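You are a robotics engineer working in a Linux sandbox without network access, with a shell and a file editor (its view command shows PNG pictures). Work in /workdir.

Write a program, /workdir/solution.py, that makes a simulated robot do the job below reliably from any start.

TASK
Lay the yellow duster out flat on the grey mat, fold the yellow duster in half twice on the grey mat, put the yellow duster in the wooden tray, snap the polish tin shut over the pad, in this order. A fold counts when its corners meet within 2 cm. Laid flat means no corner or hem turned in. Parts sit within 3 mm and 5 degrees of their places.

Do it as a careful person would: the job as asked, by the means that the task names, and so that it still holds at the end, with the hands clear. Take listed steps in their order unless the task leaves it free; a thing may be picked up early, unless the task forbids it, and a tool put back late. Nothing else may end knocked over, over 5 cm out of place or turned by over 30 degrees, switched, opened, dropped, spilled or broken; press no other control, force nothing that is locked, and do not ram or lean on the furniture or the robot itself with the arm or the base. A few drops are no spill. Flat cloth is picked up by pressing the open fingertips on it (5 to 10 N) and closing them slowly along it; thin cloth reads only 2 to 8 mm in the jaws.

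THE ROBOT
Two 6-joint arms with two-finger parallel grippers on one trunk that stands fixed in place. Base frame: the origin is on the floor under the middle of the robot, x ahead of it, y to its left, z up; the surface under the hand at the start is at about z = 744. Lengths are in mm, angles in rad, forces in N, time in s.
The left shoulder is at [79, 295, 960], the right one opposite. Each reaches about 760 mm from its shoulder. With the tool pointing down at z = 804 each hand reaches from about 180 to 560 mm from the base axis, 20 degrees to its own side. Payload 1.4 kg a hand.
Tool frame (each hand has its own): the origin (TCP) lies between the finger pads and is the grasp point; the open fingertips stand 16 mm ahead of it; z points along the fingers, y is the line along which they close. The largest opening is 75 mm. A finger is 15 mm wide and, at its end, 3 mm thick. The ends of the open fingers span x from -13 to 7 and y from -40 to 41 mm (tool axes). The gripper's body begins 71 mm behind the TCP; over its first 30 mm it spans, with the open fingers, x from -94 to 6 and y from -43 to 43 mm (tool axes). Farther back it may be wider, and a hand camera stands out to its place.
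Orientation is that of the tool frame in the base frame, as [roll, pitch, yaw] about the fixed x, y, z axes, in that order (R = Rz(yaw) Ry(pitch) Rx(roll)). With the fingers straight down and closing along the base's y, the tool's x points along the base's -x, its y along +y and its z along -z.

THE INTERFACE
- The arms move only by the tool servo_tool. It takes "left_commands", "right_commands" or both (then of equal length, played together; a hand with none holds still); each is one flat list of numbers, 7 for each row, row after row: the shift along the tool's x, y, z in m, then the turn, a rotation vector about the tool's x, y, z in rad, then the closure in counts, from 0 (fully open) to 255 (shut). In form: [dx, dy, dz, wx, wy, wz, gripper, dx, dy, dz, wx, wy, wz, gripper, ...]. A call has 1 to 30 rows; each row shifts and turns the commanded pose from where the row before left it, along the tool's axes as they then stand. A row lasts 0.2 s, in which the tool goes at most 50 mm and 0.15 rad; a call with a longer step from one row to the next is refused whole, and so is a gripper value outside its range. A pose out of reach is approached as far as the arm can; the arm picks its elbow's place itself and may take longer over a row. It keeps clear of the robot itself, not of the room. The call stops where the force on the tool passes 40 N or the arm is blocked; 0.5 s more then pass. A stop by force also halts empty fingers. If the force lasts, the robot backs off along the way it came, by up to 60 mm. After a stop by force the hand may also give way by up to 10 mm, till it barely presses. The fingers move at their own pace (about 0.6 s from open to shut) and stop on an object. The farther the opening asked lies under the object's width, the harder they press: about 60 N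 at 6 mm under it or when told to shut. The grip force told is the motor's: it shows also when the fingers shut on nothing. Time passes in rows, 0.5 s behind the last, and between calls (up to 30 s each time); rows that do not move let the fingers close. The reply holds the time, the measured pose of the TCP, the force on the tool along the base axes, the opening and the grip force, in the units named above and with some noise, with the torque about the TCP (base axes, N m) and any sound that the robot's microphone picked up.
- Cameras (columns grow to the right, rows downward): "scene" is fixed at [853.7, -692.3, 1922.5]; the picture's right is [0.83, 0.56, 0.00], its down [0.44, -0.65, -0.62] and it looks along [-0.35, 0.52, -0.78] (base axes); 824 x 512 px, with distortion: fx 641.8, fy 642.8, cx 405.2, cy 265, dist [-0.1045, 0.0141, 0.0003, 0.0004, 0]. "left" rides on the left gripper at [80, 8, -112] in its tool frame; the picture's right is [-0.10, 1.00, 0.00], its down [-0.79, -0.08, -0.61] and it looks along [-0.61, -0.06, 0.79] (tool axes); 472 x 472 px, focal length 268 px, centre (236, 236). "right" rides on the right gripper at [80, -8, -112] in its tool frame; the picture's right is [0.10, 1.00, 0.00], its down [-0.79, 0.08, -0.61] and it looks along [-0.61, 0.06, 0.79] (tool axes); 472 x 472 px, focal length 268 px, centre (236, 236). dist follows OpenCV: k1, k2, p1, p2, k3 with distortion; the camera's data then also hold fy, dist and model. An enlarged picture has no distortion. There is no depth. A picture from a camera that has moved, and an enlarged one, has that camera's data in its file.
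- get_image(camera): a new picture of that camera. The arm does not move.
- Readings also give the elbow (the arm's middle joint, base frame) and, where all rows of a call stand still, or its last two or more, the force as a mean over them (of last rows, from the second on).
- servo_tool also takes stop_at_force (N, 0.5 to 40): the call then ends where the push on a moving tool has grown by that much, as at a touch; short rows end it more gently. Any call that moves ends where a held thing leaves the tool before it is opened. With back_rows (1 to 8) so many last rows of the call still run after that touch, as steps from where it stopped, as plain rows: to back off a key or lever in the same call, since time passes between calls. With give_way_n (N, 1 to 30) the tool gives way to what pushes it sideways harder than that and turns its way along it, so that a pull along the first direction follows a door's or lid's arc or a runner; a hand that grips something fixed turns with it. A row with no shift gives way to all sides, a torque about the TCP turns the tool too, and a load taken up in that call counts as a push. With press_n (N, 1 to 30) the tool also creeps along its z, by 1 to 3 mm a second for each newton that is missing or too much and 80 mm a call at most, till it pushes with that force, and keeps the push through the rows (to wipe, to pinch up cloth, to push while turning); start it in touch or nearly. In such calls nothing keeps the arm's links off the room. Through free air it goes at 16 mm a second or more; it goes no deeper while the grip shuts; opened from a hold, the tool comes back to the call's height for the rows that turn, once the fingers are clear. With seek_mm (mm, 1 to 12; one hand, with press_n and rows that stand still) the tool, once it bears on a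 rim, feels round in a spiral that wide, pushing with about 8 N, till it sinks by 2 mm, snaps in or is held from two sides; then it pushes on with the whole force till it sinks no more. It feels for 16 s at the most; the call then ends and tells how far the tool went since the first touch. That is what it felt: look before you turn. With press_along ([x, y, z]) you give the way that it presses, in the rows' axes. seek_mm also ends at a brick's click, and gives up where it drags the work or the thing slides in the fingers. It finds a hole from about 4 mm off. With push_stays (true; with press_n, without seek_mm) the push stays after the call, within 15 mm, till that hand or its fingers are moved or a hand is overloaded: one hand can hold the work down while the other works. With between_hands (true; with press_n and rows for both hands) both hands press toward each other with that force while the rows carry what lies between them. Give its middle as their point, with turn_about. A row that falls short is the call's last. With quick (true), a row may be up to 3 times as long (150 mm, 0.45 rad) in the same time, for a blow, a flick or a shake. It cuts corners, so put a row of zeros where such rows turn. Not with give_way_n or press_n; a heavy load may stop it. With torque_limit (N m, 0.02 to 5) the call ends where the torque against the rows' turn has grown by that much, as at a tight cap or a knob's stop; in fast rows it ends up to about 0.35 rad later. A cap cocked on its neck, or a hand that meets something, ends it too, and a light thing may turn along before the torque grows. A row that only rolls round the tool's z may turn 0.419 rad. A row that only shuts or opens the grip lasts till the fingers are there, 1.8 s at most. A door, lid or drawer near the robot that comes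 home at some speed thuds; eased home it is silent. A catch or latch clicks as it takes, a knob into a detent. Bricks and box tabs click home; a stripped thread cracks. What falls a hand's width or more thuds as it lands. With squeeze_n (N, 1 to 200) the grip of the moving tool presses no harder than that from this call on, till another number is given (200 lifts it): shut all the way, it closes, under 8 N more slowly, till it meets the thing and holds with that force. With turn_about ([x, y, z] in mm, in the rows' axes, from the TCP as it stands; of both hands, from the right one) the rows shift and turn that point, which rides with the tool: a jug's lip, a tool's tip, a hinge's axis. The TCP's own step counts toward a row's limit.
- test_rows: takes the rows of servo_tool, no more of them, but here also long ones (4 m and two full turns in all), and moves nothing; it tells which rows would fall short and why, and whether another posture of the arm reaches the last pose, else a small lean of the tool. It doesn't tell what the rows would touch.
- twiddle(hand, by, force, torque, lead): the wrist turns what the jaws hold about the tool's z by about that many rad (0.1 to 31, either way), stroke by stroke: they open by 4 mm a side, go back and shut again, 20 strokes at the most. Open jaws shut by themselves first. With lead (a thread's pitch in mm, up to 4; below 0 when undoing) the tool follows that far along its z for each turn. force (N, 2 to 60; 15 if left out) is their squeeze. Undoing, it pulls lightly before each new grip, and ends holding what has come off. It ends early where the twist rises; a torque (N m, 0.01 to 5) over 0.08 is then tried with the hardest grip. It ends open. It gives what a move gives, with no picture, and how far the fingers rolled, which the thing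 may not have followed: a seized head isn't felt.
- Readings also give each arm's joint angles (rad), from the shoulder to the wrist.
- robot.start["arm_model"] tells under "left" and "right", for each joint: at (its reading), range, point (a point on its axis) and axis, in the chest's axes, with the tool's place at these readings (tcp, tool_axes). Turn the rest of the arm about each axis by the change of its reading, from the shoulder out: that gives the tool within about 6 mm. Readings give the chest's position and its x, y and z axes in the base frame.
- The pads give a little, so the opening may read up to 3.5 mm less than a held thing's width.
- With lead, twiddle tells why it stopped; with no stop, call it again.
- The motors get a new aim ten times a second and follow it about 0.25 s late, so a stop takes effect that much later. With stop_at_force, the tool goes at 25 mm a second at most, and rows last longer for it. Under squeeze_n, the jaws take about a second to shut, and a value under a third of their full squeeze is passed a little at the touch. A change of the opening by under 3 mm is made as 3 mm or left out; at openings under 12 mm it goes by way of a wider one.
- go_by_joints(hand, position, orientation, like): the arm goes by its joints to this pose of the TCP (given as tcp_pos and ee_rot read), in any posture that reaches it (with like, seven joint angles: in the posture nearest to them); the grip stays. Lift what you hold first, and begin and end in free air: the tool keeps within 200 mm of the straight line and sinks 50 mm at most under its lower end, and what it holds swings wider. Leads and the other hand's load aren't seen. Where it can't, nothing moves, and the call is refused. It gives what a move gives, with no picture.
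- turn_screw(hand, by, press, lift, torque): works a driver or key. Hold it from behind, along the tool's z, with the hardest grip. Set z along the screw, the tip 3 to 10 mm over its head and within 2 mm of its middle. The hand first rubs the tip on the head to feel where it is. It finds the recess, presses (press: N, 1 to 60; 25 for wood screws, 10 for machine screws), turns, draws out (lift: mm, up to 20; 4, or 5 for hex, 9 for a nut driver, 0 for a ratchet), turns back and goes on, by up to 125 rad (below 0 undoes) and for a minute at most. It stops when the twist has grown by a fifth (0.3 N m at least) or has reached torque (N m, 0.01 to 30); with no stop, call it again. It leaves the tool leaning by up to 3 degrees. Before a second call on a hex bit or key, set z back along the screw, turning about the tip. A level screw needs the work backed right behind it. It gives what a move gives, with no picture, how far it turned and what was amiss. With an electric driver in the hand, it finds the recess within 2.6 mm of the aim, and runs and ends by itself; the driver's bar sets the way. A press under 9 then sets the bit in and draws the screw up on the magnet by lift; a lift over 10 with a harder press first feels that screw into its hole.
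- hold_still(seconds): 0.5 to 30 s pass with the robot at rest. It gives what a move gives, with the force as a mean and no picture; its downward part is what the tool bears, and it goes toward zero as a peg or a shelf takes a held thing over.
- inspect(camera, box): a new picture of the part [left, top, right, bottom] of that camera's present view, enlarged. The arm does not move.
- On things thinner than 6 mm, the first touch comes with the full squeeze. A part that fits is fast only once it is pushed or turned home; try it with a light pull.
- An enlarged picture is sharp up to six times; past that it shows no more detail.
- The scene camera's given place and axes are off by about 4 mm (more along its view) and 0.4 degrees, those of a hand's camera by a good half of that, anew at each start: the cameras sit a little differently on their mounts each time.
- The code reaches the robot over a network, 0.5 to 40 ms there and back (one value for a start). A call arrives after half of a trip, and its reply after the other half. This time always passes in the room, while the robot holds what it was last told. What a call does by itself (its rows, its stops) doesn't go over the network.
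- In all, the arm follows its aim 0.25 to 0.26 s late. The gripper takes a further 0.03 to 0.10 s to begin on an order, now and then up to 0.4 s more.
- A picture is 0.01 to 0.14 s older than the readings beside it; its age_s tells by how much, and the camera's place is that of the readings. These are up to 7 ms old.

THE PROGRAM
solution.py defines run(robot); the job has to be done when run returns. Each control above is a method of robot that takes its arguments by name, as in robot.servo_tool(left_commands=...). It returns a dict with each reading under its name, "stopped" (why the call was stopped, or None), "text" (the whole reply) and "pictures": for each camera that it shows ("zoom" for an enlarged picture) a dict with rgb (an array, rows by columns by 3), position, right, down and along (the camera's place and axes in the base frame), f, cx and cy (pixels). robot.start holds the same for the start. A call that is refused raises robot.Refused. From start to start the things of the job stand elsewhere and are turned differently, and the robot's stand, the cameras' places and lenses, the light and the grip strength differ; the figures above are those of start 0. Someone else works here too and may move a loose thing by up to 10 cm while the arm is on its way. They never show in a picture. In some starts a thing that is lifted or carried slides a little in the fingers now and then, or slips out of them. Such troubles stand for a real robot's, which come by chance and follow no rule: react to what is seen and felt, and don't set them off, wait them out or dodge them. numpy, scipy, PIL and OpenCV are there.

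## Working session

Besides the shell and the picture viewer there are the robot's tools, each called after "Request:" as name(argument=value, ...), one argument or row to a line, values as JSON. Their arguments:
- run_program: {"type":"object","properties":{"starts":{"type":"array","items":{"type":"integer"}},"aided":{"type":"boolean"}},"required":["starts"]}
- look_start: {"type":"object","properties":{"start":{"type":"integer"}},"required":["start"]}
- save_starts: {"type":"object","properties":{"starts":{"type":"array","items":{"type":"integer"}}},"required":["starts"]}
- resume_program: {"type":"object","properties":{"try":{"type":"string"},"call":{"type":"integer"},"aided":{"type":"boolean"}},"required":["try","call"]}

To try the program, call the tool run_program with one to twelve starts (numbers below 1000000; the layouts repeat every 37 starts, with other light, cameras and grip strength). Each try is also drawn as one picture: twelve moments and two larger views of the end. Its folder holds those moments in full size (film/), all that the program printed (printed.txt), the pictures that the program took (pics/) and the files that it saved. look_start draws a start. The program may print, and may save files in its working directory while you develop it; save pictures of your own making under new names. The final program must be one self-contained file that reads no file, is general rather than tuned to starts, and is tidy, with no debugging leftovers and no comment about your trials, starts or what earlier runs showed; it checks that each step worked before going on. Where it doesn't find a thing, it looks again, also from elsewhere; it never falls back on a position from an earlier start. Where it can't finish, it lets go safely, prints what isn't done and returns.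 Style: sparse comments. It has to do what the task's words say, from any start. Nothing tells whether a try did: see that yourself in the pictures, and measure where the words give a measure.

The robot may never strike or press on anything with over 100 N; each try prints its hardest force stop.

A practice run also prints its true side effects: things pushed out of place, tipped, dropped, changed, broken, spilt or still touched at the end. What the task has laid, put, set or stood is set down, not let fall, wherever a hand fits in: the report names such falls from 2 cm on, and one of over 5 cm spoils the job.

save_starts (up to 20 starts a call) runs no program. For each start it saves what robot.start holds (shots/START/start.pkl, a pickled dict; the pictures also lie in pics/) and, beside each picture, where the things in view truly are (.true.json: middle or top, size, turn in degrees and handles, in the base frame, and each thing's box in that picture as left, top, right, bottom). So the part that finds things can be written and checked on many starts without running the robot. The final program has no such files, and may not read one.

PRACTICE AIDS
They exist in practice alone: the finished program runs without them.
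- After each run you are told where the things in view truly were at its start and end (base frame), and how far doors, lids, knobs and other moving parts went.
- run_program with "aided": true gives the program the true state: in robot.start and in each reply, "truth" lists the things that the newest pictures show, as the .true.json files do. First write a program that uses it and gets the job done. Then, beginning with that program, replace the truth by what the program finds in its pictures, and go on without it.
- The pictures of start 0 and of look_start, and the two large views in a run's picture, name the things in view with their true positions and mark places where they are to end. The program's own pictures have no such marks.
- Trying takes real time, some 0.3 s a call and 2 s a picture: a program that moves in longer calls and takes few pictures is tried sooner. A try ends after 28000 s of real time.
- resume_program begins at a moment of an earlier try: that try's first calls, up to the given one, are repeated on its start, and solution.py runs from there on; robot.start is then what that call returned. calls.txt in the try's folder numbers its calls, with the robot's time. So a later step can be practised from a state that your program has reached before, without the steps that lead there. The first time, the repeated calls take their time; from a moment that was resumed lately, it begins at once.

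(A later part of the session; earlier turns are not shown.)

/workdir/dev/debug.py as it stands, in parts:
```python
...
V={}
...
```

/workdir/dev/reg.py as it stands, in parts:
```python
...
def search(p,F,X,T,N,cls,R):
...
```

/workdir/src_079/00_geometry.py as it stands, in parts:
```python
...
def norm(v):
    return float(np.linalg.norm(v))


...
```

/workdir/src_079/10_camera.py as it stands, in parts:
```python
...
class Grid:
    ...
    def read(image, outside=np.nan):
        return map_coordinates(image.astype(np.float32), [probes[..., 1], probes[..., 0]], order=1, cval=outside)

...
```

```bash
cd /workdir; grep -H "^BLUNT" runs/079_start*/log.txt | sed 's/runs.079_start//; s/.log.txt:BLUNT//' | awk '{printf "%s | ", $0; if (NR%2==0) print ""}'; cat dev/mt.py; ls runs/079_start114/b*.jpg runs/079_start120/b*.jpg runs/079_start113/b*.jpg runs/079_start135/b*.jpg
```

```text
111 17 2 width 10.0 tip -0.5 true [-7, 1, 1] | 111 18 3 width 13.5 tip 2.5 true [-7, 9, 1] | 
112 23 2 width 9.5 tip 1.5 true [7, -1, 1] | 112 24 3 width 14.5 tip -1.5 true [6, 1, 1] | 
113 23 2 width 20.5 tip -7.0 true [3, 6, 10] | 113 24 3 width 17.0 tip 4.0 true [4, 7, 4] | 
114 26 2 width 13.5 tip -2.0 true [-4, 3, 1] | 114 27 3 width 15.0 tip 2.5 true [-14, -11, 14] | 
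114 47 2 width 15.0 tip 2.0 true [-2, -1, 1] | 114 48 3 width 13.0 tip 4.0 true [-11, -8, 12] | 
114 67 2 width 13.5 tip 1.5 true [-1, 1, 1] | 114 68 3 width 13.0 tip 5.5 true [-11, -7, 13] | 
114 75 2 width 13.0 tip 2.0 true [0, 0, 1] | 114 76 3 width 28.0 tip -9.0 true [-11, -9, 13] | 
114 86 2 width 10.5 tip -2.0 true [-5, 0, 1] | 114 87 3 width 6.5 tip 9.5 true [-17, 4, 13] | 
114 93 2 width 10.5 tip -2.0 true [-5, 0, 1] | 114 94 3 width 6.5 tip 8.5 true [-18, 2, 13] | 
116 13 2 width 11.0 tip 2.5 true [-5, 2, 1] | 116 14 3 width 13.0 tip 1.5 true [-4, 7, 2] | 
120 23 2 width 11.5 tip -0.5 true [-7, -2, 18] | 120 24 3 width 10.0 tip -2.5 true [-4, -10, 1] | 
120 69 2 width 15.5 tip 0.0 true [-6, -10, 1] | 121 13 2 width 11.5 tip 1.0 true [4, -2, 1] | 
121 14 3 width 11.5 tip 8.5 true [5, 7, 5] | 121 71 2 width 15.0 tip 1.5 true [8, 1, 6] | 
121 72 3 width 11.5 tip 1.5 true [-3, 2, 7] | 127 13 2 width 11.5 tip 3.0 true [-5, -1, 1] | 
127 14 3 width 11.5 tip 1.5 true [-1, 5, 3] | 130 17 2 width 12.0 tip 1.5 true [4, -4, 2] | 
130 18 3 width 12.5 tip 5.5 true [7, 4, 1] | 130 60 2 width 13.0 tip 0.0 true [5, -2, 1] | 
130 70 2 width 10.0 tip 1.5 true [4, -6, 4] | 130 71 3 width 10.0 tip -1.5 true [2, -4, 4] | 
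135 36 2 width 9.0 tip 1.0 true [-7, 0, 1] | 135 37 3 width 12.5 tip 3.5 true [-8, 2, 13] | 
138 50 2 width 12.5 tip -12.5 true [-9, 1, 14] | 138 51 3 width 11.0 tip 5.0 true [-4, 4, 4] | 
138 57 2 width 12.0 tip -12.5 true [-9, 3, 14] | 138 58 3 width 10.5 tip 3.5 true [-5, 3, 4] | 
138 68 2 width 12.5 tip 3.5 true [0, -3, 2] | 138 69 3 width 16.0 tip -3.0 true [-5, -2, 1] | 
146 45 2 width 14.0 tip -2.0 true [2, 2, 6] | 146 46 3 width 38.5 tip -11.0 true [-9, -9, 9] | 
146 56 2 width 10.0 tip 5.5 true [8, -2, 1] | 146 57 3 width 11.5 tip 1.5 true [5, 4, 4] | 
import sys,glob,cv2,numpy as np,os
# mt.py out H cols files...
out,H,cols=sys.argv[1],int(sys.argv[2]),int(sys.argv[3]); fs=sys.argv[4:]
ims=[]
for f in fs:
    i=cv2.imread(f); i=cv2.resize(i,(int(i.shape[1]*H/i.shape[0]),H),interpolation=cv2.INTER_AREA)
    cv2.putText(i,f.replace('runs/','').replace('start','').replace('.jpg','').replace('.png',''),(3,14),0,.45,(255,255,255),1); ims.append(i)
rows=[np.hstack(ims[i:i+cols]) for i in range(0,len(ims),cols)]
W=max(r.shape[1] for r in rows)
cv2.imwrite(out,np.vstack([np.pad(r,((0,0),(0,W-r.shape[1]),(0,0))) for r in rows]))
runs/079_start113/b23.jpg
runs/079_start113/b24.jpg
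runs/079_start114/b26.jpg
runs/079_start114/b27.jpg
runs/079_start114/b47.jpg
runs/079_start114/b48.jpg
runs/079_start114/b67.jpg
runs/079_start114/b68.jpg
runs/079_start114/b75.jpg
runs/079_start114/b76.jpg
runs/079_start114/b86.jpg
runs/079_start114/b87.jpg
runs/079_start114/b93.jpg
runs/079_start114/b94.jpg
runs/079_start120/b23.jpg
runs/079_start120/b24.jpg
runs/079_start120/b69.jpg
runs/079_start135/b36.jpg
runs/079_start135/b37.jpg
```

```bash
cd /workdir/runs; python3 ../dev/mt.py /tmp/m.jpg 260 4 079_start113/b23.jpg 079_start114/b27.jpg 079_start114/b48.jpg 079_start114/b87.jpg 079_start120/b23.jpg 079_start135/b37.jpg 079_start138/b50.jpg 079_start121/b72.jpg 079_start116/b14.jpg 079_start127/b13.jpg 079_start114/b26.jpg 079_start111/b18.jpg
```

```text
(no output)
```

View /tmp/m.jpg

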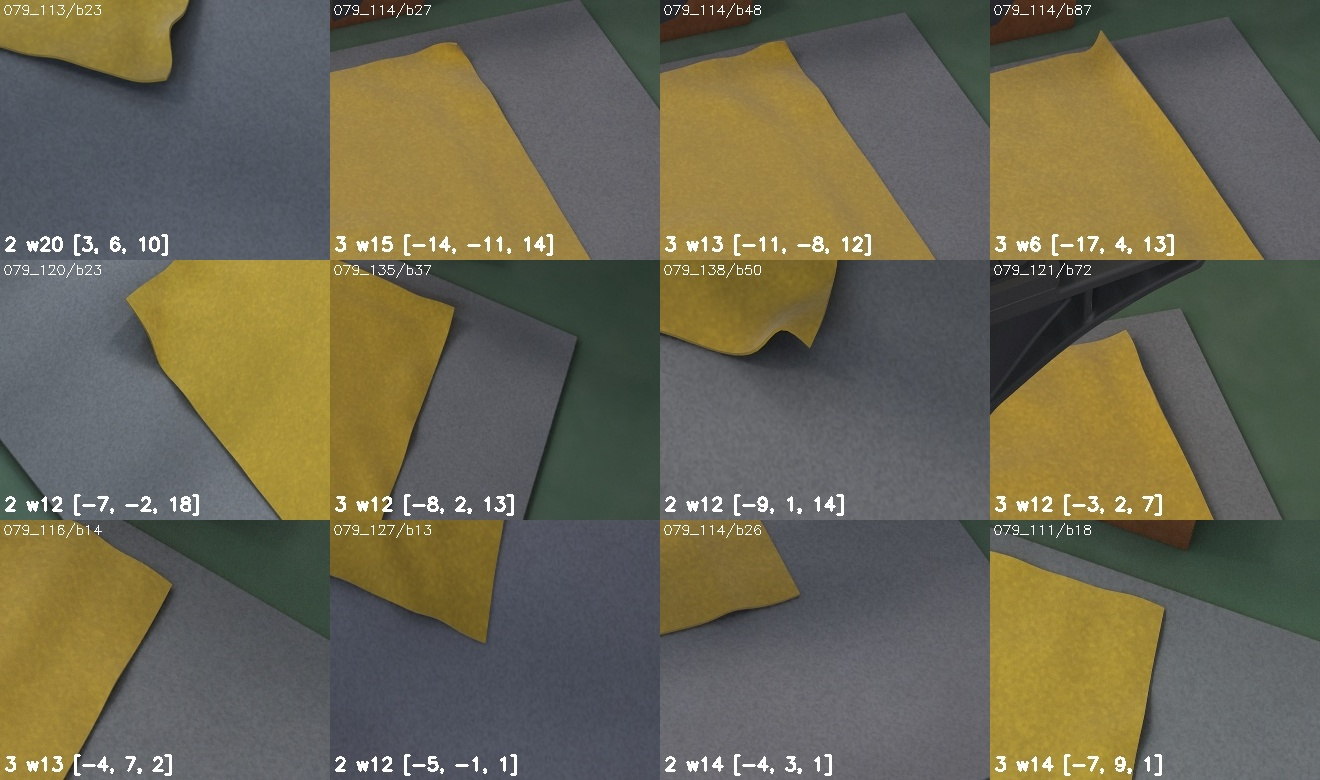

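```bash
cd /workdir; for s in 114 121 146; do echo "== $s"; awk '/^FLAT/{f=1;n++} f&&n<3{print} /^STRIP/{f=0}' runs/079_start$s/log.txt | grep -E "^(NIP|FLAT|LOPS|SNAP|STRIP)" | sed 's/pairs.*top//; s/lengths.*TRUE//' | cut -c1-200; done
```

```text
== 114
FLAT  [[279, 60, 745], [280, -292, 749], [620, -300, 745], [624, 38, 757]]  757.0
NIP left => 2.0 at [454.1  40. ] err [ 0.1  0.6 -0.3] att [ -2.9   0.1 -92.6]
NIP right => 2.8 at [ 453.3 -277.2] err [-0.9  0.1 -0.5] att [ 2.9 -0.1 88. ]
LOPSIDED left 133.71 None TRUE [[300, 66, 745], [287, -289, 750], [603, -303, 745], [611, 39, 758]]  760.0 [458.   42.8 740.5]
LOPSIDED right 158.87 158.43 TRUE [[300, 66, 745], [287, -289, 750], [603, -303, 745], [611, 39, 758]]  760.0 [ 448.7 -280.3  743.1]
SNAP 33 half corners [[581, -22, 811], [577, -367, 789], [583, -383, 787], [594, -44, 797]] open 0.09 top 969.0 [576.5 -44.1 948.9] [ 578.1 -366.6  946.7]
STRIP  [[455, -23, 748], [476, -374, 745], [474, -390, 745], [479, -49, 757]]  759.0
FLAT  [[283, 59, 746], [294, -298, 749], [646, -289, 745], [632, 54, 756]]  756.0
NIP left => 1.7 at [464.5  47. ] err [ 0.7  1.2 -0.3] att [ -2.9  -0.  -89.3]
NIP right => 2.8 at [ 474.3 -269.4] err [-1.7  0.4  0.8] att [ -2.9  -0.  -89.8]
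LOPSIDED left None None TRUE [[305, 68, 745], [312, -290, 749], [630, -289, 745], [624, 57, 757]]  760.0 [467.5  50.8 740.4]
LOPSIDED right 160.06 159.9 TRUE [[305, 68, 745], [312, -290, 749], [630, -289, 745], [624, 57, 757]]  760.0 [ 474.2 -269.1  743.1]
SNAP 53 half corners [[562, -29, 795], [575, -386, 786], [577, -398, 788], [579, -50, 780]] open 0.09 top 962.0 [578.6 -45.8 946.7] [ 577.6 -372.1  946.3]
STRIP  [[459, -17, 745], [477, -376, 745], [475, -386, 745], [480, -42, 757]]  761.0
== 121
FLAT  [[294, 18, 745], [648, 9, 749], [638, -346, 745], [283, -339, 745]]  751.0
NIP left => 2.0 at [467.1  -4.4] err [ 0.3  0.2 -0.1] att [ -8.6   0.2 -91.6]
NIP right => 2.3 at [ 456.9 -322.5] err [ 0.  -0.2  1.3] att [ -2.9   0.1 -91.6]
LOPSIDED left None None TRUE [[313, 15, 745], [635, 7, 748], [621, -351, 745], [322, -343, 745]]  763.0 [471.8  -4.  743.9]
LOPSIDED right 140.51 161.3 TRUE [[313, 15, 745], [635, 7, 748], [621, -351, 745], [322, -343, 745]]  763.0 [ 457.3 -321.   744.7]
NIP right => 2.3 at [ 458.6 -325.1] err [-0.4 -1.   2.1] att [ -2.9   0.  -90.9]
SNAP 20 half corners [[576, -33, 787], [591, -31, 793], [595, -387, 788], [566, -388, 801]] open 0.12 top 960.0 [576.8 -46.2 945.6] [ 577.6 -363.2  944.4]
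STRIP  [[488, -38, 745], [489, -32, 751], [482, -389, 745], [458, -395, 745]]  759.0
FLAT  [[642, 8, 751], [291, 12, 753], [284, -344, 746], [641, -342, 750]]  755.0
NIP left => 2.0 at [463.6  -6.6] err [-2.4  0.2  0.3] att [ -8.6   0.2 -91.2]
NIP right => 2.9 at [ 460.  -323.1] err [-0.7  0.9  1.2] att [ -2.9  -0.  -90. ]
LOPSIDED left None None TRUE [[628, 12, 750], [308, 12, 753], [302, -344, 746], [625, -341, 750]]  760.0 [464.2  -6.3 742.7]
LOPSIDED right 163.54 162.35 TRUE [[628, 12, 750], [308, 12, 753], [302, -344, 746], [625, -341, 750]]  760.0 [ 460.5 -320.2  744.5]
SNAP 77 half corners [[618, -33, 797], [587, -31, 791], [580, -385, 783], [605, -377, 789]] open 0.11 top 962.0 [575.  -43.  946.7] [ 580.1 -366.6  945.8]
STRIP  [[492, -35, 758], [492, -32, 745], [484, -389, 745], [484, -386, 752]]  758.0
== 146
FLAT  [[366, -350, 745], [719, -348, 745], [721, 7, 748], [381, -6, 745]]  751.0
NIP left => 2.2 at [540.3 -15.5] err [-0.2 -0.8 -1.5] att [-31.5   0.  -90.1]
NIP right => 3.0 at [ 538.8 -331.4] err [-0.9  0.5  4.6] att [ -2.9   0.  -90.6]
LOPSIDED left 163.83 159.42 TRUE [[383, -349, 745], [704, -350, 745], [710, 7, 748], [403, -4, 745]]  759.0 [547.  -20.8 744.2]
LOPSIDED right 161.21 None TRUE [[383, -349, 745], [704, -350, 745], [710, 7, 748], [403, -4, 745]]  759.0 [ 539.2 -328.7  747. ]
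SNAP 62 half corners [[653, -384, 778], [670, -379, 784], [677, -27, 791], [656, -40, 790]] open 0.1 top 955.0 [645.8 -47.7 943.3] [ 645.9 -368.6  944.3]
STRIP  [[557, -380, 745], [556, -377, 747], [553, -21, 755], [543, -36, 748]]  755.0
```

```bash
cd /workdir; cat src/30_outline.py
```

```text
# ---------------------------------------------------------------- outlines

def filled(mask):
    contours, _ = cv2.findContours(mask.astype(np.uint8), cv2.RETR_EXTERNAL, cv2.CHAIN_APPROX_NONE)
    return cv2.drawContours(np.zeros(mask.shape, np.uint8), contours, -1, 1, cv2.FILLED) > 0


def fit_line(points):
    middle = points.mean(0)
    direction = np.linalg.svd(points - middle, full_matrices=False)[2][0]
    return middle, direction * np.sign(direction @ (points[-1] - points[0]))


def crossing(first, second):
    return first[0] + first[1] * ((second[0] - first[0]) @ across(second[1])) / (first[1] @ across(second[1]) + 1e-9)


def straight_run(points, slack=6):
    """The chord from the first point as far as the points keep to a straight line."""
    for end in range(10, len(points), 3):
        if abs((points[:end] - points[0]) @ across(unit(points[end] - points[0]))).max() > slack:
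            return points[end - 3] - points[0]
    return points[-1] - points[0]


class Tip:
    """A place on the rim; its quality tells how much it looks like one of the duster's corners."""

    def __init__(self, outline, index):
        sides = [outline.rim[(index + way * np.arange(200)) % len(outline.rim)] for way in (1, -1)]
        lines = [fit_line(side[5:26]) for side in sides]
        self.point = outline.rim[index]
        self.angle = (heading(lines[1][1]) - heading(lines[0][1])) % (2 * np.pi)
        self.inward = toward(heading(lines[0][1]) + self.angle / 2)
        self.hems = [straight_run(side) for side in sides]
        self.blunt = norm(crossing(*lines) - self.point)
        if self.blunt < 9 and abs(self.angle - np.pi / 2) < 0.45:
            self.point = crossing(*lines)
        square = np.exp(-((self.angle - np.pi / 2) / 0.35) ** 2 - (max(self.blunt - 4, 0) / 7) ** 2)
        straight = np.mean([min(norm(hem) / 120, 1) for hem in self.hems])
        self.quality = max(square * (0.4 + 0.6 * straight), float(np.interp(self.angle, (1.1, 2.6), (0.45, 0))))

    def link(self, other):
        """How likely the other tip is the next corner along one of this one's hems."""
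        chord = other.point - self.point
        fits = max(np.exp(-(wrap(heading(hem) - heading(chord)) / 0.22) ** 2) * min(norm(hem) / norm(chord), 1) ** 0.5
                   for hem in self.hems)
        return self.quality * fits * np.interp(norm(chord), (120, 320, 375, 410), (0, 1, 1, 0))


class Outline:
    """Where a thing lies: of its colour in some view and of another in none."""

    CELL = 2

    def __init__(self, frame, views, colour=View.yellow, z=MAT_Z + 2, thinnest=1):
        self.grid, self.views = Grid(frame, 560, self.CELL), views
        level = self.grid.level(z)
        seen, bare = np.zeros((2, *level.shape[:2]), bool)
        for view in views:
            thing = filled(colour(view))
            seen |= view.sample(thing, level) > 0.5
            bare |= view.sample(~thing & ~view.hidden, level) > 0.5
        mask = largest(grown(shrunk(seen & ~bare, thinnest), thinnest))
        self.mask = filled(largest(mask | seen & shrunk(grown(mask, 8), 8)))
        self.area = self.mask.sum() * self.CELL ** 2
        if self.area < 2500:
            raise Setback('it is not in sight')
        contour = max(cv2.findContours(self.mask.astype(np.uint8), cv2.RETR_EXTERNAL, cv2.CHAIN_APPROX_NONE)[0],
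                      key=len)[:, 0]
        self.rim, self.sure = self.traced(contour, grown(bare, 3)[contour[:, 1], contour[:, 0]])
        self.points = self.grid.points[self.mask]
        self.centre = self.points.mean(0)

    def traced(self, contour, sure):
        """The rim anticlockwise in steps of one cell, and where it borders on bare table."""
        rim = gaussian_filter1d(self.grid.place(contour), 1.2, axis=0, mode='wrap')
        if cv2.contourArea(rim.astype(np.float32), True) < 0:
            rim, sure = rim[::-1], sure[::-1]
        way = np.r_[0, np.cumsum(np.linalg.norm(np.diff(rim, axis=0), axis=1))]
        steps = np.arange(0, way[-1], self.CELL)
        return np.c_[np.interp(steps, way, rim[:, 0]), np.interp(steps, way, rim[:, 1])], np.interp(steps, way, sure) > 0.5

    def strayed(self, other):
        """How far most of the rim lies from the other outline's."""
        rim = self.rim[self.sure] if self.sure.any() else self.rim
        return np.median(np.linalg.norm(rim[::4, None] - other.rim, axis=2).min(1))

    def distance(self, point):
        return np.linalg.norm(self.rim - point, axis=1).min()

    def corner(self, guess, inward, reach=20):
        """The corner near the guess whose edges face against these two directions."""
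        along = np.roll(self.rim, -3, 0) - np.roll(self.rim, 3, 0)
        facing = np.c_[-along[:, 1], along[:, 0]] @ inward.T / (np.linalg.norm(along, axis=1, keepdims=True) + 1e-9)
        for _ in range(2):
            local = (self.rim - guess) @ inward.T
            on_edge = self.sure[:, None] & (facing > 0.85) & (abs(local) < reach) & (abs(local[:, ::-1] - 28) < 24)
            guess = guess + [np.median(local[on, k]) if on.sum() > 4 else 0 for k, on in enumerate(on_edge.T)] @ inward
            reach = 12
        return guess

    def right_end(self, yaw, depth, guess):
        """The near and far corner at the right end of a strip, which lies about square with the yaw, and its frame."""
        fits = []
        for frame in (Frame(guess, yaw + swing) for swing in np.arange(-0.36, 0.37, 0.02)):
            x, y = frame.local(self.rim[self.sure]).T
            x, y = x[y < y.min() + 100], y[y < y.min() + 100]
            end, (low, high) = np.median(y[y < y.min() + 12]), np.percentile(x, (8, 92))
            for near in (low, high - depth):
                support = (np.minimum.reduce([abs(x - near), abs(x - near - depth), abs(y - end)]) < 3).sum()
                fits.append((support - 0.3 * abs(near + depth / 2), frame, frame.world([(near, end), (near + depth, end)])))
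        _, frame, ends = max(fits, key=lambda fit: fit[0])
        if norm(ends.mean(0) - guess) > 90:
            raise Setback("the duster's end is not in sight")
        frame = Frame((0, 0), frame.yaw)
        return [self.corner(end, np.array([way * frame.x, frame.y])) for end, way in zip(ends, (1, -1))], frame

    def corner_near(self, guess, reach):
        """The nearest tip that is about square, or None."""
        points = [tip.point for tip in self.tips() if tip.angle < 2.1 and norm(tip.point - guess) < reach]
        return min(points, key=lambda point: norm(point - guess), default=None)

    def tips(self):
        """The places where the rim sticks out, and plain places between them."""
        ahead, behind = (np.roll(self.rim, shift, 0) - self.rim for shift in (-18, 18))
        angles = (np.arctan2(behind[:, 1], behind[:, 0]) - np.arctan2(ahead[:, 1], ahead[:, 0])) % (2 * np.pi)
        free, found = self.sure & (angles < 3.4), []
        for index in np.argsort(angles):
            if free[index]:
                found.append(Tip(self, index))
                free[np.arange(index - 20, index + 21) % len(free)] = False
        return found


class Rectangle:
    """The four straight edges that fit an outline; the corners run anticlockwise from the near left one."""

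    def __init__(self, outline, frame):
        rim = outline.rim
        corners = cv2.boxPoints(cv2.minAreaRect(rim.astype(np.float32))).astype(float)
        angles = [(heading(corner - corners.mean(0)) - frame.yaw - np.pi / 2) % (2 * np.pi) for corner in corners]
        corners = corners[np.argsort(angles)]
        for slack in (30, 12, 6):
            lines = []
            for start, end in zip(corners, np.roll(corners, -1, 0)):
                along, off = ((rim - start) @ np.c_[unit(end - start), across(unit(end - start))]).T
                near = (abs(along / norm(end - start) - 0.5) < 0.42) & (abs(off) < slack) & outline.sure
                lines.append(fit_line(rim[near]) if near.sum() > 10 else (start, unit(end - start)))
            corners = np.array([crossing(lines[i - 1], lines[i]) for i in range(4)])
        self.corners, self.centre = corners, corners.mean(0)
        self.edges = np.roll(corners, -1, 0) - corners
        self.lengths = np.linalg.norm(self.edges, axis=1)
        self.width, self.depth = self.lengths[0::2].mean(), self.lengths[1::2].mean()
        self.yaw = heading(self.edges[1] - self.edges[3])
        border = np.vstack([corner + np.outer(np.linspace(0, 1, 60), edge) for corner, edge in zip(corners, self.edges)])
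        apart = np.linalg.norm(border[:, None] - rim, axis=2)
        self.dent = max(apart.min(0)[outline.sure].max(initial=0), apart.min(1)[outline.sure[apart.argmin(1)]].max(initial=0))

    def misfit(self, first, second):
        """How far the edges are from having these two lengths in turn."""
        return min(abs(self.lengths - sides).max() for sides in ([first, second] * 2, [second, first] * 2))

    def inward(self, corner):
        """The directions of the two edges that leave a corner."""
        return np.array([unit(self.edges[corner]), across(unit(self.edges[corner]))])

    def middle(self, edge):
        """An edge's middle and the direction along it."""
        return self.corners[edge] + self.edges[edge] / 2, unit(self.edges[edge])


def best_path(gain):
    """The columns of the way down the rows that gains most, and its mean gain."""
    total, moves = np.zeros(gain.shape[1]), []
    for row in gain[::-1]:
        options = np.array([np.roll(total, -move) - 0.5 * abs(move) for move in (-1, 0, 1)])
        options[0, 0] = options[2, -1] = -np.inf
        total = options.max(0) + row
        moves.append(options.argmax(0) - 1)
    path = [total.argmax()]
    for move in moves[:0:-1]:
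        path.append(path[-1] + move[path[-1]])
    return np.array(path), total.max() / len(gain)


def top_edge(view, start, along, inward, z):
    """How far inward of the start the innermost edge runs that shows as a sharp step to a darker outside."""
    ways, depths = np.arange(0, 44, 0.5), np.arange(-14, 54, 0.5)
    points = start + ways[:, None, None] * along + depths[:, None] * inward
    points = np.dstack([points, np.full(points.shape[:2], z)])
    light = np.where(view.sample(view.hidden, points) < 0.5, view.sample(view.light, points), np.nan)
    fine, broad = (gaussian_filter(light, (1.5, width), order=(0, 1)) for width in (0.8, 3))
    step = np.nan_to_num(fine - broad)
    gain = np.clip(step / (1.5 * np.median(abs(step[:, depths > 20])) + 1e-4), -1, 5)
    places = []
    for _ in range(7):
        path, sharpness = best_path(gain)
        if sharpness < 2.4:
            break
        DBG.append((points[np.arange(len(path)), path], sharpness * (gain[np.arange(24), path[:24]].mean() > 2.2), depths[path[:6]].mean())) #dev
        if gain[np.arange(24), path[:24]].mean() > 2.2:
            places.append(depths[path[:6]].mean())
        gain[abs(np.arange(len(depths)) - path[:, None]) < 4] = -1
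    return max(places, default=0.0)


def outer_edge(view, start, inward, z):
    """How far inward of the start the duster begins."""
    depths = np.arange(-18, 40, 0.5)
    points = start + depths[:, None] * inward + np.arange(-1.5, 2)[:, None, None] * across(inward)
    bare = view.sample(~view.yellow(), np.dstack([points, np.full(points.shape[:2], z)])) > 0.5
    return depths[0] + 0.5 * np.median(bare.sum(1))
```

```bash
cd /workdir/runs; fs=""; for d in 075_start53 075_start41 075_start43 079_start113 079_start127 075_start30; do for t in "right nip" "right raised" "right laid"; do n=$(grep "^PEEK.*$t" $d/log.txt | head -1 | awk '{printf "%02d",$2}'); fs="$fs $d/pr$n.jpg"; done; done; python3 ../dev/mt.py /tmp/m.jpg 300 6 $fs
```

```text
(no output)
```

View /tmp/m.jpg

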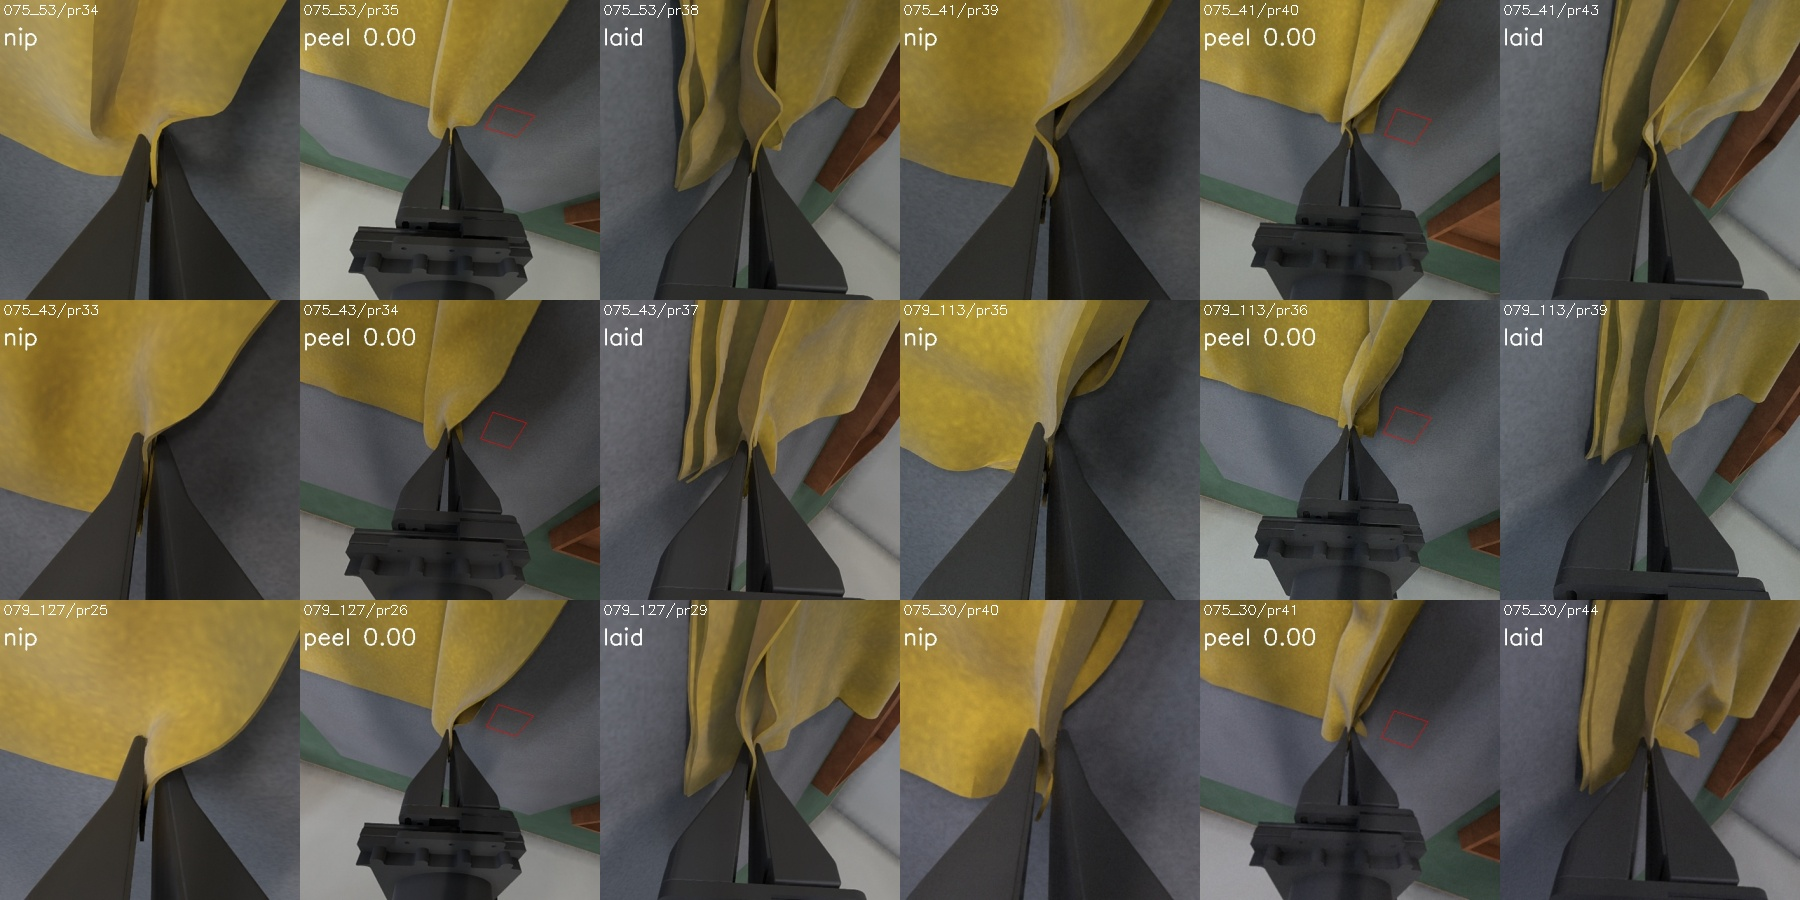

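```bash
cd /workdir; cat > dev/sg.py <<'E'
import glob,re,sys,numpy as np
np.set_printoptions(suppress=True,linewidth=200,precision=1)
def T(l):
    m=re.search(r'(?:TRUE|corners) (\[\[.*?\]\])',l); return np.array(eval(m.group(1)),float) if m else None
def arr(s): return np.array(s.split(),float)
I=lambda a:str(np.round(a).astype(int).tolist()).replace(' ','')
for d in sorted(glob.glob('runs/0[5-9]*_start*')):
    if int(d[5:8])<int(sys.argv[1]): continue
    try: L=open(d+'/log.txt').read().split('\n')
    except: continue
    s=''
    for l in L:
        if l.startswith('VIEW') and 'corners' in l: V=T(l)
        if l.startswith('NIP right') and 'att' in l: aim=arr(re.search(r'at \[(.*?)\]',l).group(1)); att=arr(re.search(r'att \[(.*?)\]',l).group(1))
        if l.startswith('PEEK') and 'right nip' in l:
            tip=arr(re.search(r'nip \[(.*?)\]',l).group(1)); C=T(l); held=np.argsort(np.linalg.norm(C-tip,axis=1))[:2]; rest=[i for i in range(4) if i not in held]
            s=f"{d[5:].replace('start',''):7} lean{att[1]:4.0f} pre-aim {I(V[held][:,:2]-aim):18} tip-aim {I(tip[:2]-aim):9} pre-tip {I(V[held][:,:2].mean(0)-tip[:2]):8}"
        if l.startswith('ENDS guessed'): end=arr(re.search(r'seen \[(.*?)\]',l).group(1))[2:]; turn=float(l.split(']')[2].split()[0])
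        if l.startswith('ENDS shift'): end=end+arr(re.search(r'shift \[(.*?)\]',l).group(1)); s+=f' turn{turn:3.0f} bot-end {I(T(l)[rest][:,:2].mean(0)-end):8}'
        if l.startswith('PEEK') and 'right laid' in l: C=T(l); s+=f' laid {I(C[held]-C[rest].mean(0)):26}'
        if l.startswith('TRIM right') and s and 'corner [' in l:
            C=T(l); b=C[rest].mean(0)
            if 'laid' in s: print(s+' => '+I((C[held]-b)[:,:2]))
            s=''
E
python3 dev/sg.py 50
```

```text
Traceback (most recent call last):
  File "/workdir/dev/sg.py", line 18, in <module>
    if l.startswith('ENDS guessed'): end=arr(re.search(r'seen \[(.*?)\]',l).group(1))[2:]; turn=float(l.split(']')[2].split()[0])
                                                                                                ~~~~~^^^^^^^^^^^^^^^^^^^^^^^^^^^^
ValueError: could not convert string to float: 'TRUE'
```

```bash
cd /workdir; python3 dev/sg.py 53; grep -h -E "^(TRIM|PACK)" runs/052_start14/log.txt | head -3 | cut -c1-220
```

```text
075_30  lean  -3 pre-aim [[21,14],[22,16]]  tip-aim [3,-22]   pre-tip [19,37]  turn  5 bot-end [-2,6]   laid [[-24,46,30],[-4,22,20]]   => [[10,10],[10,-5]]
075_32  lean  -6 pre-aim [[11,2],[23,7]]    tip-aim [3,-18]   pre-tip [14,22]  turn  6 bot-end [5,5]    laid [[-28,26,8],[-6,20,18]]    => [[-20,6],[-4,3]]
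075_36  lean  -3 pre-aim [[13,10],[10,6]]   tip-aim [2,-19]   pre-tip [10,27]  turn  8 bot-end [-17,1]  laid [[-5,26,22],[-11,16,28]]   => [[4,4],[0,-14]]
075_41  lean  -6 pre-aim [[7,-10],[14,6]]   tip-aim [4,-20]   pre-tip [7,17]   turn  6 bot-end [-6,-2]  laid [[-18,14,15],[-12,14,19]]  => [[-14,6],[-6,-8]]
075_43  lean  -3 pre-aim [[20,5],[19,14]]   tip-aim [1,-21]   pre-tip [18,30]  turn  2 bot-end [-13,6]  laid [[0,18,24],[2,18,26]]      => [[4,4],[4,-2]]
075_47  lean  -3 pre-aim [[17,3],[19,8]]    tip-aim [0,-20]   pre-tip [18,25]  turn  8 bot-end [-5,-3]  laid [[-8,16,21],[-10,15,23]]   => [[1,4],[1,-2]]
075_53  lean -20 pre-aim [[11,6],[-3,-12]]  tip-aim [8,-20]   pre-tip [-4,17]  turn  8 bot-end [-4,-5]  laid [[-16,26,21],[-25,22,21]]  => [[-15,2],[-21,8]]
075_56  lean -28 pre-aim [[12,7],[13,4]]    tip-aim [10,-25]  pre-tip [3,30]   turn  5 bot-end [-22,1]  laid [[-176,152,8],[6,20,20]]   => [[-178,154],[8,-4]]
075_66  lean  -3 pre-aim [[6,-1],[19,10]]   tip-aim [3,-16]   pre-tip [10,20]  turn  7 bot-end [-5,4]   laid [[-15,26,18],[-4,37,23]]   => [[-2,4],[7,18]]
078_78  lean  -6 pre-aim [[19,10],[15,1]]   tip-aim [2,-17]   pre-tip [15,22]  turn  8 bot-end [-3,3]   laid [[-10,17,20],[-11,2,30]]   => [[-4,-12],[-2,-11]]
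078_90  lean -20 pre-aim [[10,8],[6,5]]     tip-aim [12,-14]  pre-tip [-4,21]  turn  6 bot-end [-12,3]  laid [[-14,25,15],[-14,38,15]]  => [[4,-4],[-4,12]]
079_111 lean  -8 pre-aim [[10,12],[10,9]]   tip-aim [6,-22]   pre-tip [4,33]   turn  2 bot-end [-13,7]  laid [[-8,24,14],[-169,152,14]] => [[0,-10],[-168,158]]
079_113 lean  -6 pre-aim [[22,8],[23,10]]   tip-aim [2,-24]   pre-tip [21,33]  turn  5 bot-end [-10,8]  laid [[-2,39,18],[7,19,20]]     => [[10,5],[12,-8]]
079_116 lean  -3 pre-aim [[17,14],[15,12]]  tip-aim [3,-16]   pre-tip [13,28]  turn  3 bot-end [-12,5]  laid [[-7,32,17],[-4,27,22]]    => [[0,-2],[4,-5]]
079_121 lean  -3 pre-aim [[24,10],[26,2]]   tip-aim [4,-22]   pre-tip [21,28]  turn  3 bot-end [-10,4]  laid [[2,22,16],[8,30,10]]      => [[23,-18],[27,20]]
079_127 lean -20 pre-aim [[11,18],[9,13]]   tip-aim [9,-19]   pre-tip [1,35]   turn  7 bot-end [-10,6]  laid [[-20,24,15],[-15,12,27]]  => [[-6,-5],[-7,-9]]
079_130 lean -26 pre-aim [[20,7],[20,6]]    tip-aim [11,-19]  pre-tip [9,25]   turn  9 bot-end [-4,-2]  laid [[-207,130,0],[-5,16,28]]  => [[-200,133],[3,-47]]
079_135 lean  -3 pre-aim [[12,13],[11,9]]   tip-aim [2,-18]   pre-tip [9,29]   turn  7 bot-end [-13,-2] laid [[-16,12,23],[-8,10,25]]   => [[0,-20],[0,-24]]
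079_146 lean -17 pre-aim [[7,-3],[17,11]]   tip-aim [12,-12]  pre-tip [0,16]   turn  3 bot-end [2,8]    laid [[-21,23,14],[-15,9,26]]   => [[-6,-14],[-2,-5]]
TRIM right 0 [5, 14, -1] [11, 5, -3] [1, 25, 16] TRUE [[549, -135, 745], [543, -126, 747], [538, -140, 748], [539, -115, 764]] pairs [11. 11. 12. 21.] all 30 top 764.0
TRIM right 1 [5, 14, -1] [11, 5, -3] [1, 25, 16] TRUE [[549, -135, 745], [543, -126, 747], [538, -140, 748], [539, -115, 764]] pairs [11. 11. 12. 21.] all 30 top 764.0
TRIM right 2 [5, 14, -1] [11, 5, -3] [1, 25, 16] TRUE [[549, -135, 745], [543, -126, 747], [538, -140, 748], [539, -115, 764]] pairs [11. 11. 12. 21.] all 30 top 764.0
```

```bash
cd /workdir; cat dev/sm.py | head -40; cat dev/seq.py | head -30; awk '/^UNFOLD/{f=1} f{print}' runs/079_start111/log.txt | grep -E "^(LAY|stretch|TRAILED|FETCH|SURVEY|SMOOTH|BLUNT|SETB)" | sed 's/pairs.*//' | cut -c1-190
```

```text
import sys,re,glob,numpy as np
run=sys.argv[1]
for s in sys.argv[2:] or sorted((d.split('start')[1] for d in glob.glob(f'runs/{run}_start*')),key=int):
    o=[]
    for l in open(f'runs/{run}_start{s}/log.txt'):
        w=l.split()
        if not w: continue
        m=re.search(r'TRUE (\[\[.*?\]\]) pairs (\[.*?\]) all (\d+)',l)
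        if w[0]=='VARIANT': o.append(w[1]+w[2])
        elif w[0]=='TRAILED': o.append('t%d'%float(w[1])+('>' if float(w[2])>0 else ''))
        elif w[0]=='LAY': o.append('OUT' if w[1]=='out' else 'p')
        elif w[0] in('UNFOLD','RETRIEVE','TIN'): o.append(w[0])
        elif 'Watchdog' in l and 'raise' not in l or 'Error' in l or 'Refused' in l: o.append('!!'+l.strip()[-70:])
        elif w[0]=='FETCH': o.append('F'+w[2][0])
        elif w[0]=='FLAT': o.append('FLAT'+(str((np.array(eval(m.group(1)))[:,2]-744).tolist()).replace(' ','') if m else ''))
        elif w[0]=='STRIP': o.append('strip'+(str(sorted(set(np.array(m.group(2)[1:-1].split(),float).astype(int).tolist()))) if m else '')+'/d%d'%float(re.search(r'dent (\S+)',l).group(1)))
        elif w[0] in('PACK','STOWED'): o.append(w[0]+':'+(m.group(3) if m else '')+'/d%d'%float(re.search(r'dent (\S+)',l).group(1)))
        elif w[0]=='TRIM': o.append('\n     '+w[1][0]+w[2]+' '+re.sub(' +',' ',l[l.index('['):l.index('corner')].replace(', ',','))+(m.group(3) if m else ''))
        elif w[0]=='CLAMP': o.append('clamp'+w[1]+':'+(m.group(3) if m else ''))
        elif w[0]=='PEEK' and w[3]=='raised': o.append('peel'+w[5])
        elif w[0] in('SETBACK','FAULT','GAVE'): o.append('!'+' '.join(w[1:])[:38])
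    print('==',s,' '.join(o))
import sys,re,glob,cv2,numpy as np
# seq.py RUN H COLS starts... : survey views and hangs of each start in a row
run,H,N=sys.argv[1],int(sys.argv[2]),int(sys.argv[3]); rows=[]; W0=H*43//40
for s in sys.argv[4:]:
    d=f'runs/{run}_start{s}'; L=[l for l in open(d+'/log.txt') if not l.startswith('  #')]; ims=[]; last=None; sur=None; span=''
    for i,l in enumerate(L):
        if l.startswith('VIEW'): last=int(l.split()[1])
        if l.startswith('stretch'): span=l.split()[1][:3]
        if l.startswith(('SURVEY','STRIP','PACK','STOWED')):
            im=cv2.resize(cv2.imread(f'{d}/v{last:02d}.jpg')[70:470,60:490],(W0,H),interpolation=cv2.INTER_AREA)
            cv2.putText(im,f'{s} v{last} {l.split()[0]}',(3,14),0,.45,(255,255,255),1); ims.append(im); sur=im
            m=re.search(r'MAT ([-\d.]+) ([-\d.]+) ([-\d.]+)',''.join(L))
        if l.startswith('NIP') and sur is not None:
            import pickle; o=pickle.load(open(glob.glob(d+'/o*.pkl')[0],'rb')); org,yaw=o['mat']
            p=np.array(re.search(r'at \[([^\]]*)\]',l).group(1).split(),float)-org; x,y=p@[np.cos(yaw),np.sin(yaw)],p@[-np.sin(yaw),np.cos(yaw)]
            c=((250-(y-40)/1.4-60)*W0/430,(250-x/1.4-70)*H/400); ok=float(l.split()[3])>1
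            cv2.drawMarker(sur,(int(c[0]),int(c[1])),(255,0,0) if ok else (0,0,255),cv2.MARKER_TILTED_CROSS,8,2)
        if l.startswith('SNAP') and N>0:
            im=cv2.imread(f'{d}/v{int(l.split()[1]):02d}.jpg'); y=(im[...,2].astype(int)-im[...,0]>60)&(im[...,1]>0.68*im[...,2]); cx=int(np.median(np.nonzero(y)[1])) if y.any() else 0
            w=min(im.shape[1],int(im.shape[0]*.7)); x0=int(np.clip(cx-w//2,0,im.shape[1]-w))
            im=cv2.resize(im[:,x0:x0+w],(int(H*.7),H),interpolation=cv2.INTER_AREA); cv2.putText(im,span,(3,H-6),0,.5,(0,255,255),1); ims.append(im)
        if l.startswith(('LAY','FETCH','SETBACK','FAULT')) and sur is not None:
            cv2.putText(sur,' '.join(l.split()[l.startswith('SET'):][:5])[:30],(3,H-6-14*l.startswith(('SET','FAU'))),0,.42,(0,255,255),1)
    n=abs(N)
    if ims: rows+=[np.hstack(ims[i:i+n]) for i in range(0,len(ims),n)]
W=max(r.shape[1] for r in rows)
cv2.imwrite('view/a.jpg',np.vstack([np.pad(r,((0,0),(0,W-r.shape[1]),(0,0))) for r in rows]))
SURVEY lengths [127.6 350.9 171.8 263.3] dent 37.2 area 0.29 yaw -58.26 TRUE [[463, -399, 748], [354, -202, 745], [412, -101, 745], [423, -165, 745]] 
LAY pair 1.38 [386.  -31.5] [ 494.4 -393.4] q 0.41 0.43 links 0.0 0.03 True
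stretch 404.63 3.44
TRAILED 118.04 -112.37
SURVEY lengths [329.9 210.  424.5 137.4] dent 115.82 area 0.37 yaw -5.1 TRUE [[637, -351, 745], [501, -176, 745], [664, 36, 745], [611, -105, 745]] 
FETCH right True [ 510.7 -178.3]
SURVEY lengths [239.5 341.2  91.6 354.4] dent 22.86 area 0.45 yaw -60.12 TRUE [[409, -85, 754], [514, -358, 755], [396, -190, 745], [460, -80, 745]] 
LAY pair 1.4 [442.3   3.2] [ 352.6 -216.7] q 0.45 0.0 links 0.01 0.0 True
stretch 215.74 3.38
TRAILED 136.77 -70.25
SURVEY lengths [312.3 206.2 269.4 186.6] dent 19.79 area 0.47 yaw 6.07 TRUE [[502, -102, 751], [368, -284, 753], [347, 7, 745], [458, 2, 749]] 
LAY pair 5.04 [351.6   5.7] [ 349.3 -302.8] q 0.99 0.93 links 0.92 0.87 True
stretch 304.69 3.81
TRAILED 260.96 -31.09
SURVEY lengths [355.5 285.3 320.3 294.7] dent 16.36 area 0.81 yaw -0.21 TRUE [[363, -303, 745], [629, -262, 775], [630, 25, 747], [382, 45, 745]] 
LAY out
SURVEY lengths [354.6 347.6 349.  355.3] dent 20.69 area 1.03 yaw 0.06 TRUE [[324, -297, 745], [656, -274, 763], [675, 61, 748], [317, 60, 745]] 
LAY pair 5.22 [325.9  58.8] [ 333.7 -296.8] q 0.99 0.95 links 0.99 0.95 True
stretch 344.87 3.45
TRAILED 256.54 -30.73
SURVEY lengths [350.4 291.6 351.  292.1] dent 23.39 area 0.85 yaw -1.04 TRUE [[617, -308, 747], [393, -282, 745], [376, 43, 745], [624, 37, 748]] 
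LAY pair 3.35 [382.   41.4] [ 382.8 -279.5] q 0.95 0.06 links 0.94 0.06 True
stretch 319.07 3.35
TRAILED 244.92 -40.0
SURVEY lengths [350.1 271.5 355.3 283.1] dent 9.96 area 0.81 yaw 1.47 TRUE [[393, -321, 745], [629, -287, 746], [633, 35, 748], [377, 27, 745]] 
LAY out
SURVEY lengths [355.3 350.6 350.9 354.2] dent 22.11 area 1.03 yaw -0.41 TRUE [[320, -295, 745], [652, -269, 759], [678, 61, 747], [322, 62, 745]] 
LAY pair 5.08 [328.8  61.8] [ 328.7 -295.9] q 0.9 1.0 links 0.89 0.99 True
stretch 345.42 4.34
TRAILED 251.0 -32.0
SURVEY lengths [349.5 284.3 350.8 293.6] dent 22.72 area 0.84 yaw -3.39 TRUE [[618, -325, 746], [399, -283, 745], [381, 43, 745], [624, 24, 747]] 
LAY pair 3.54 [389.2  39. ] [ 385.1 -280. ] q 0.98 0.05 links 0.91 0.04 True
stretch 317.98 3.65
TRAILED 236.87 -44.0
SURVEY lengths [351.1 266.5 353.6 282.1] dent 8.09 area 0.81 yaw 3.16 TRUE [[403, -329, 745], [635, -281, 746], [634, 39, 750], [385, 20, 745]] 
LAY out
```

```bash
cd /workdir; python3 dev/seq.py 079 170 -9 111 120 130 146 138; python3 -c "
import cv2; print(cv2.imread('view/a.jpg').shape)"
```

```text
(1200, 2090, 3)Traceback (most recent call last):
  File "/workdir/dev/seq.py", line 15, in <module>
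    p=np.array(re.search(r'at \[([^\]]*)\]',l).group(1).split(),float)-org; x,y=p@[np.cos(yaw),np.sin(yaw)],p@[-np.sin(yaw),np.cos(yaw)]
               ^^^^^^^^^^^^^^^^^^^^^^^^^^^^^^^^^^^^^
AttributeError: 'NoneType' object has no attribute 'group'
```

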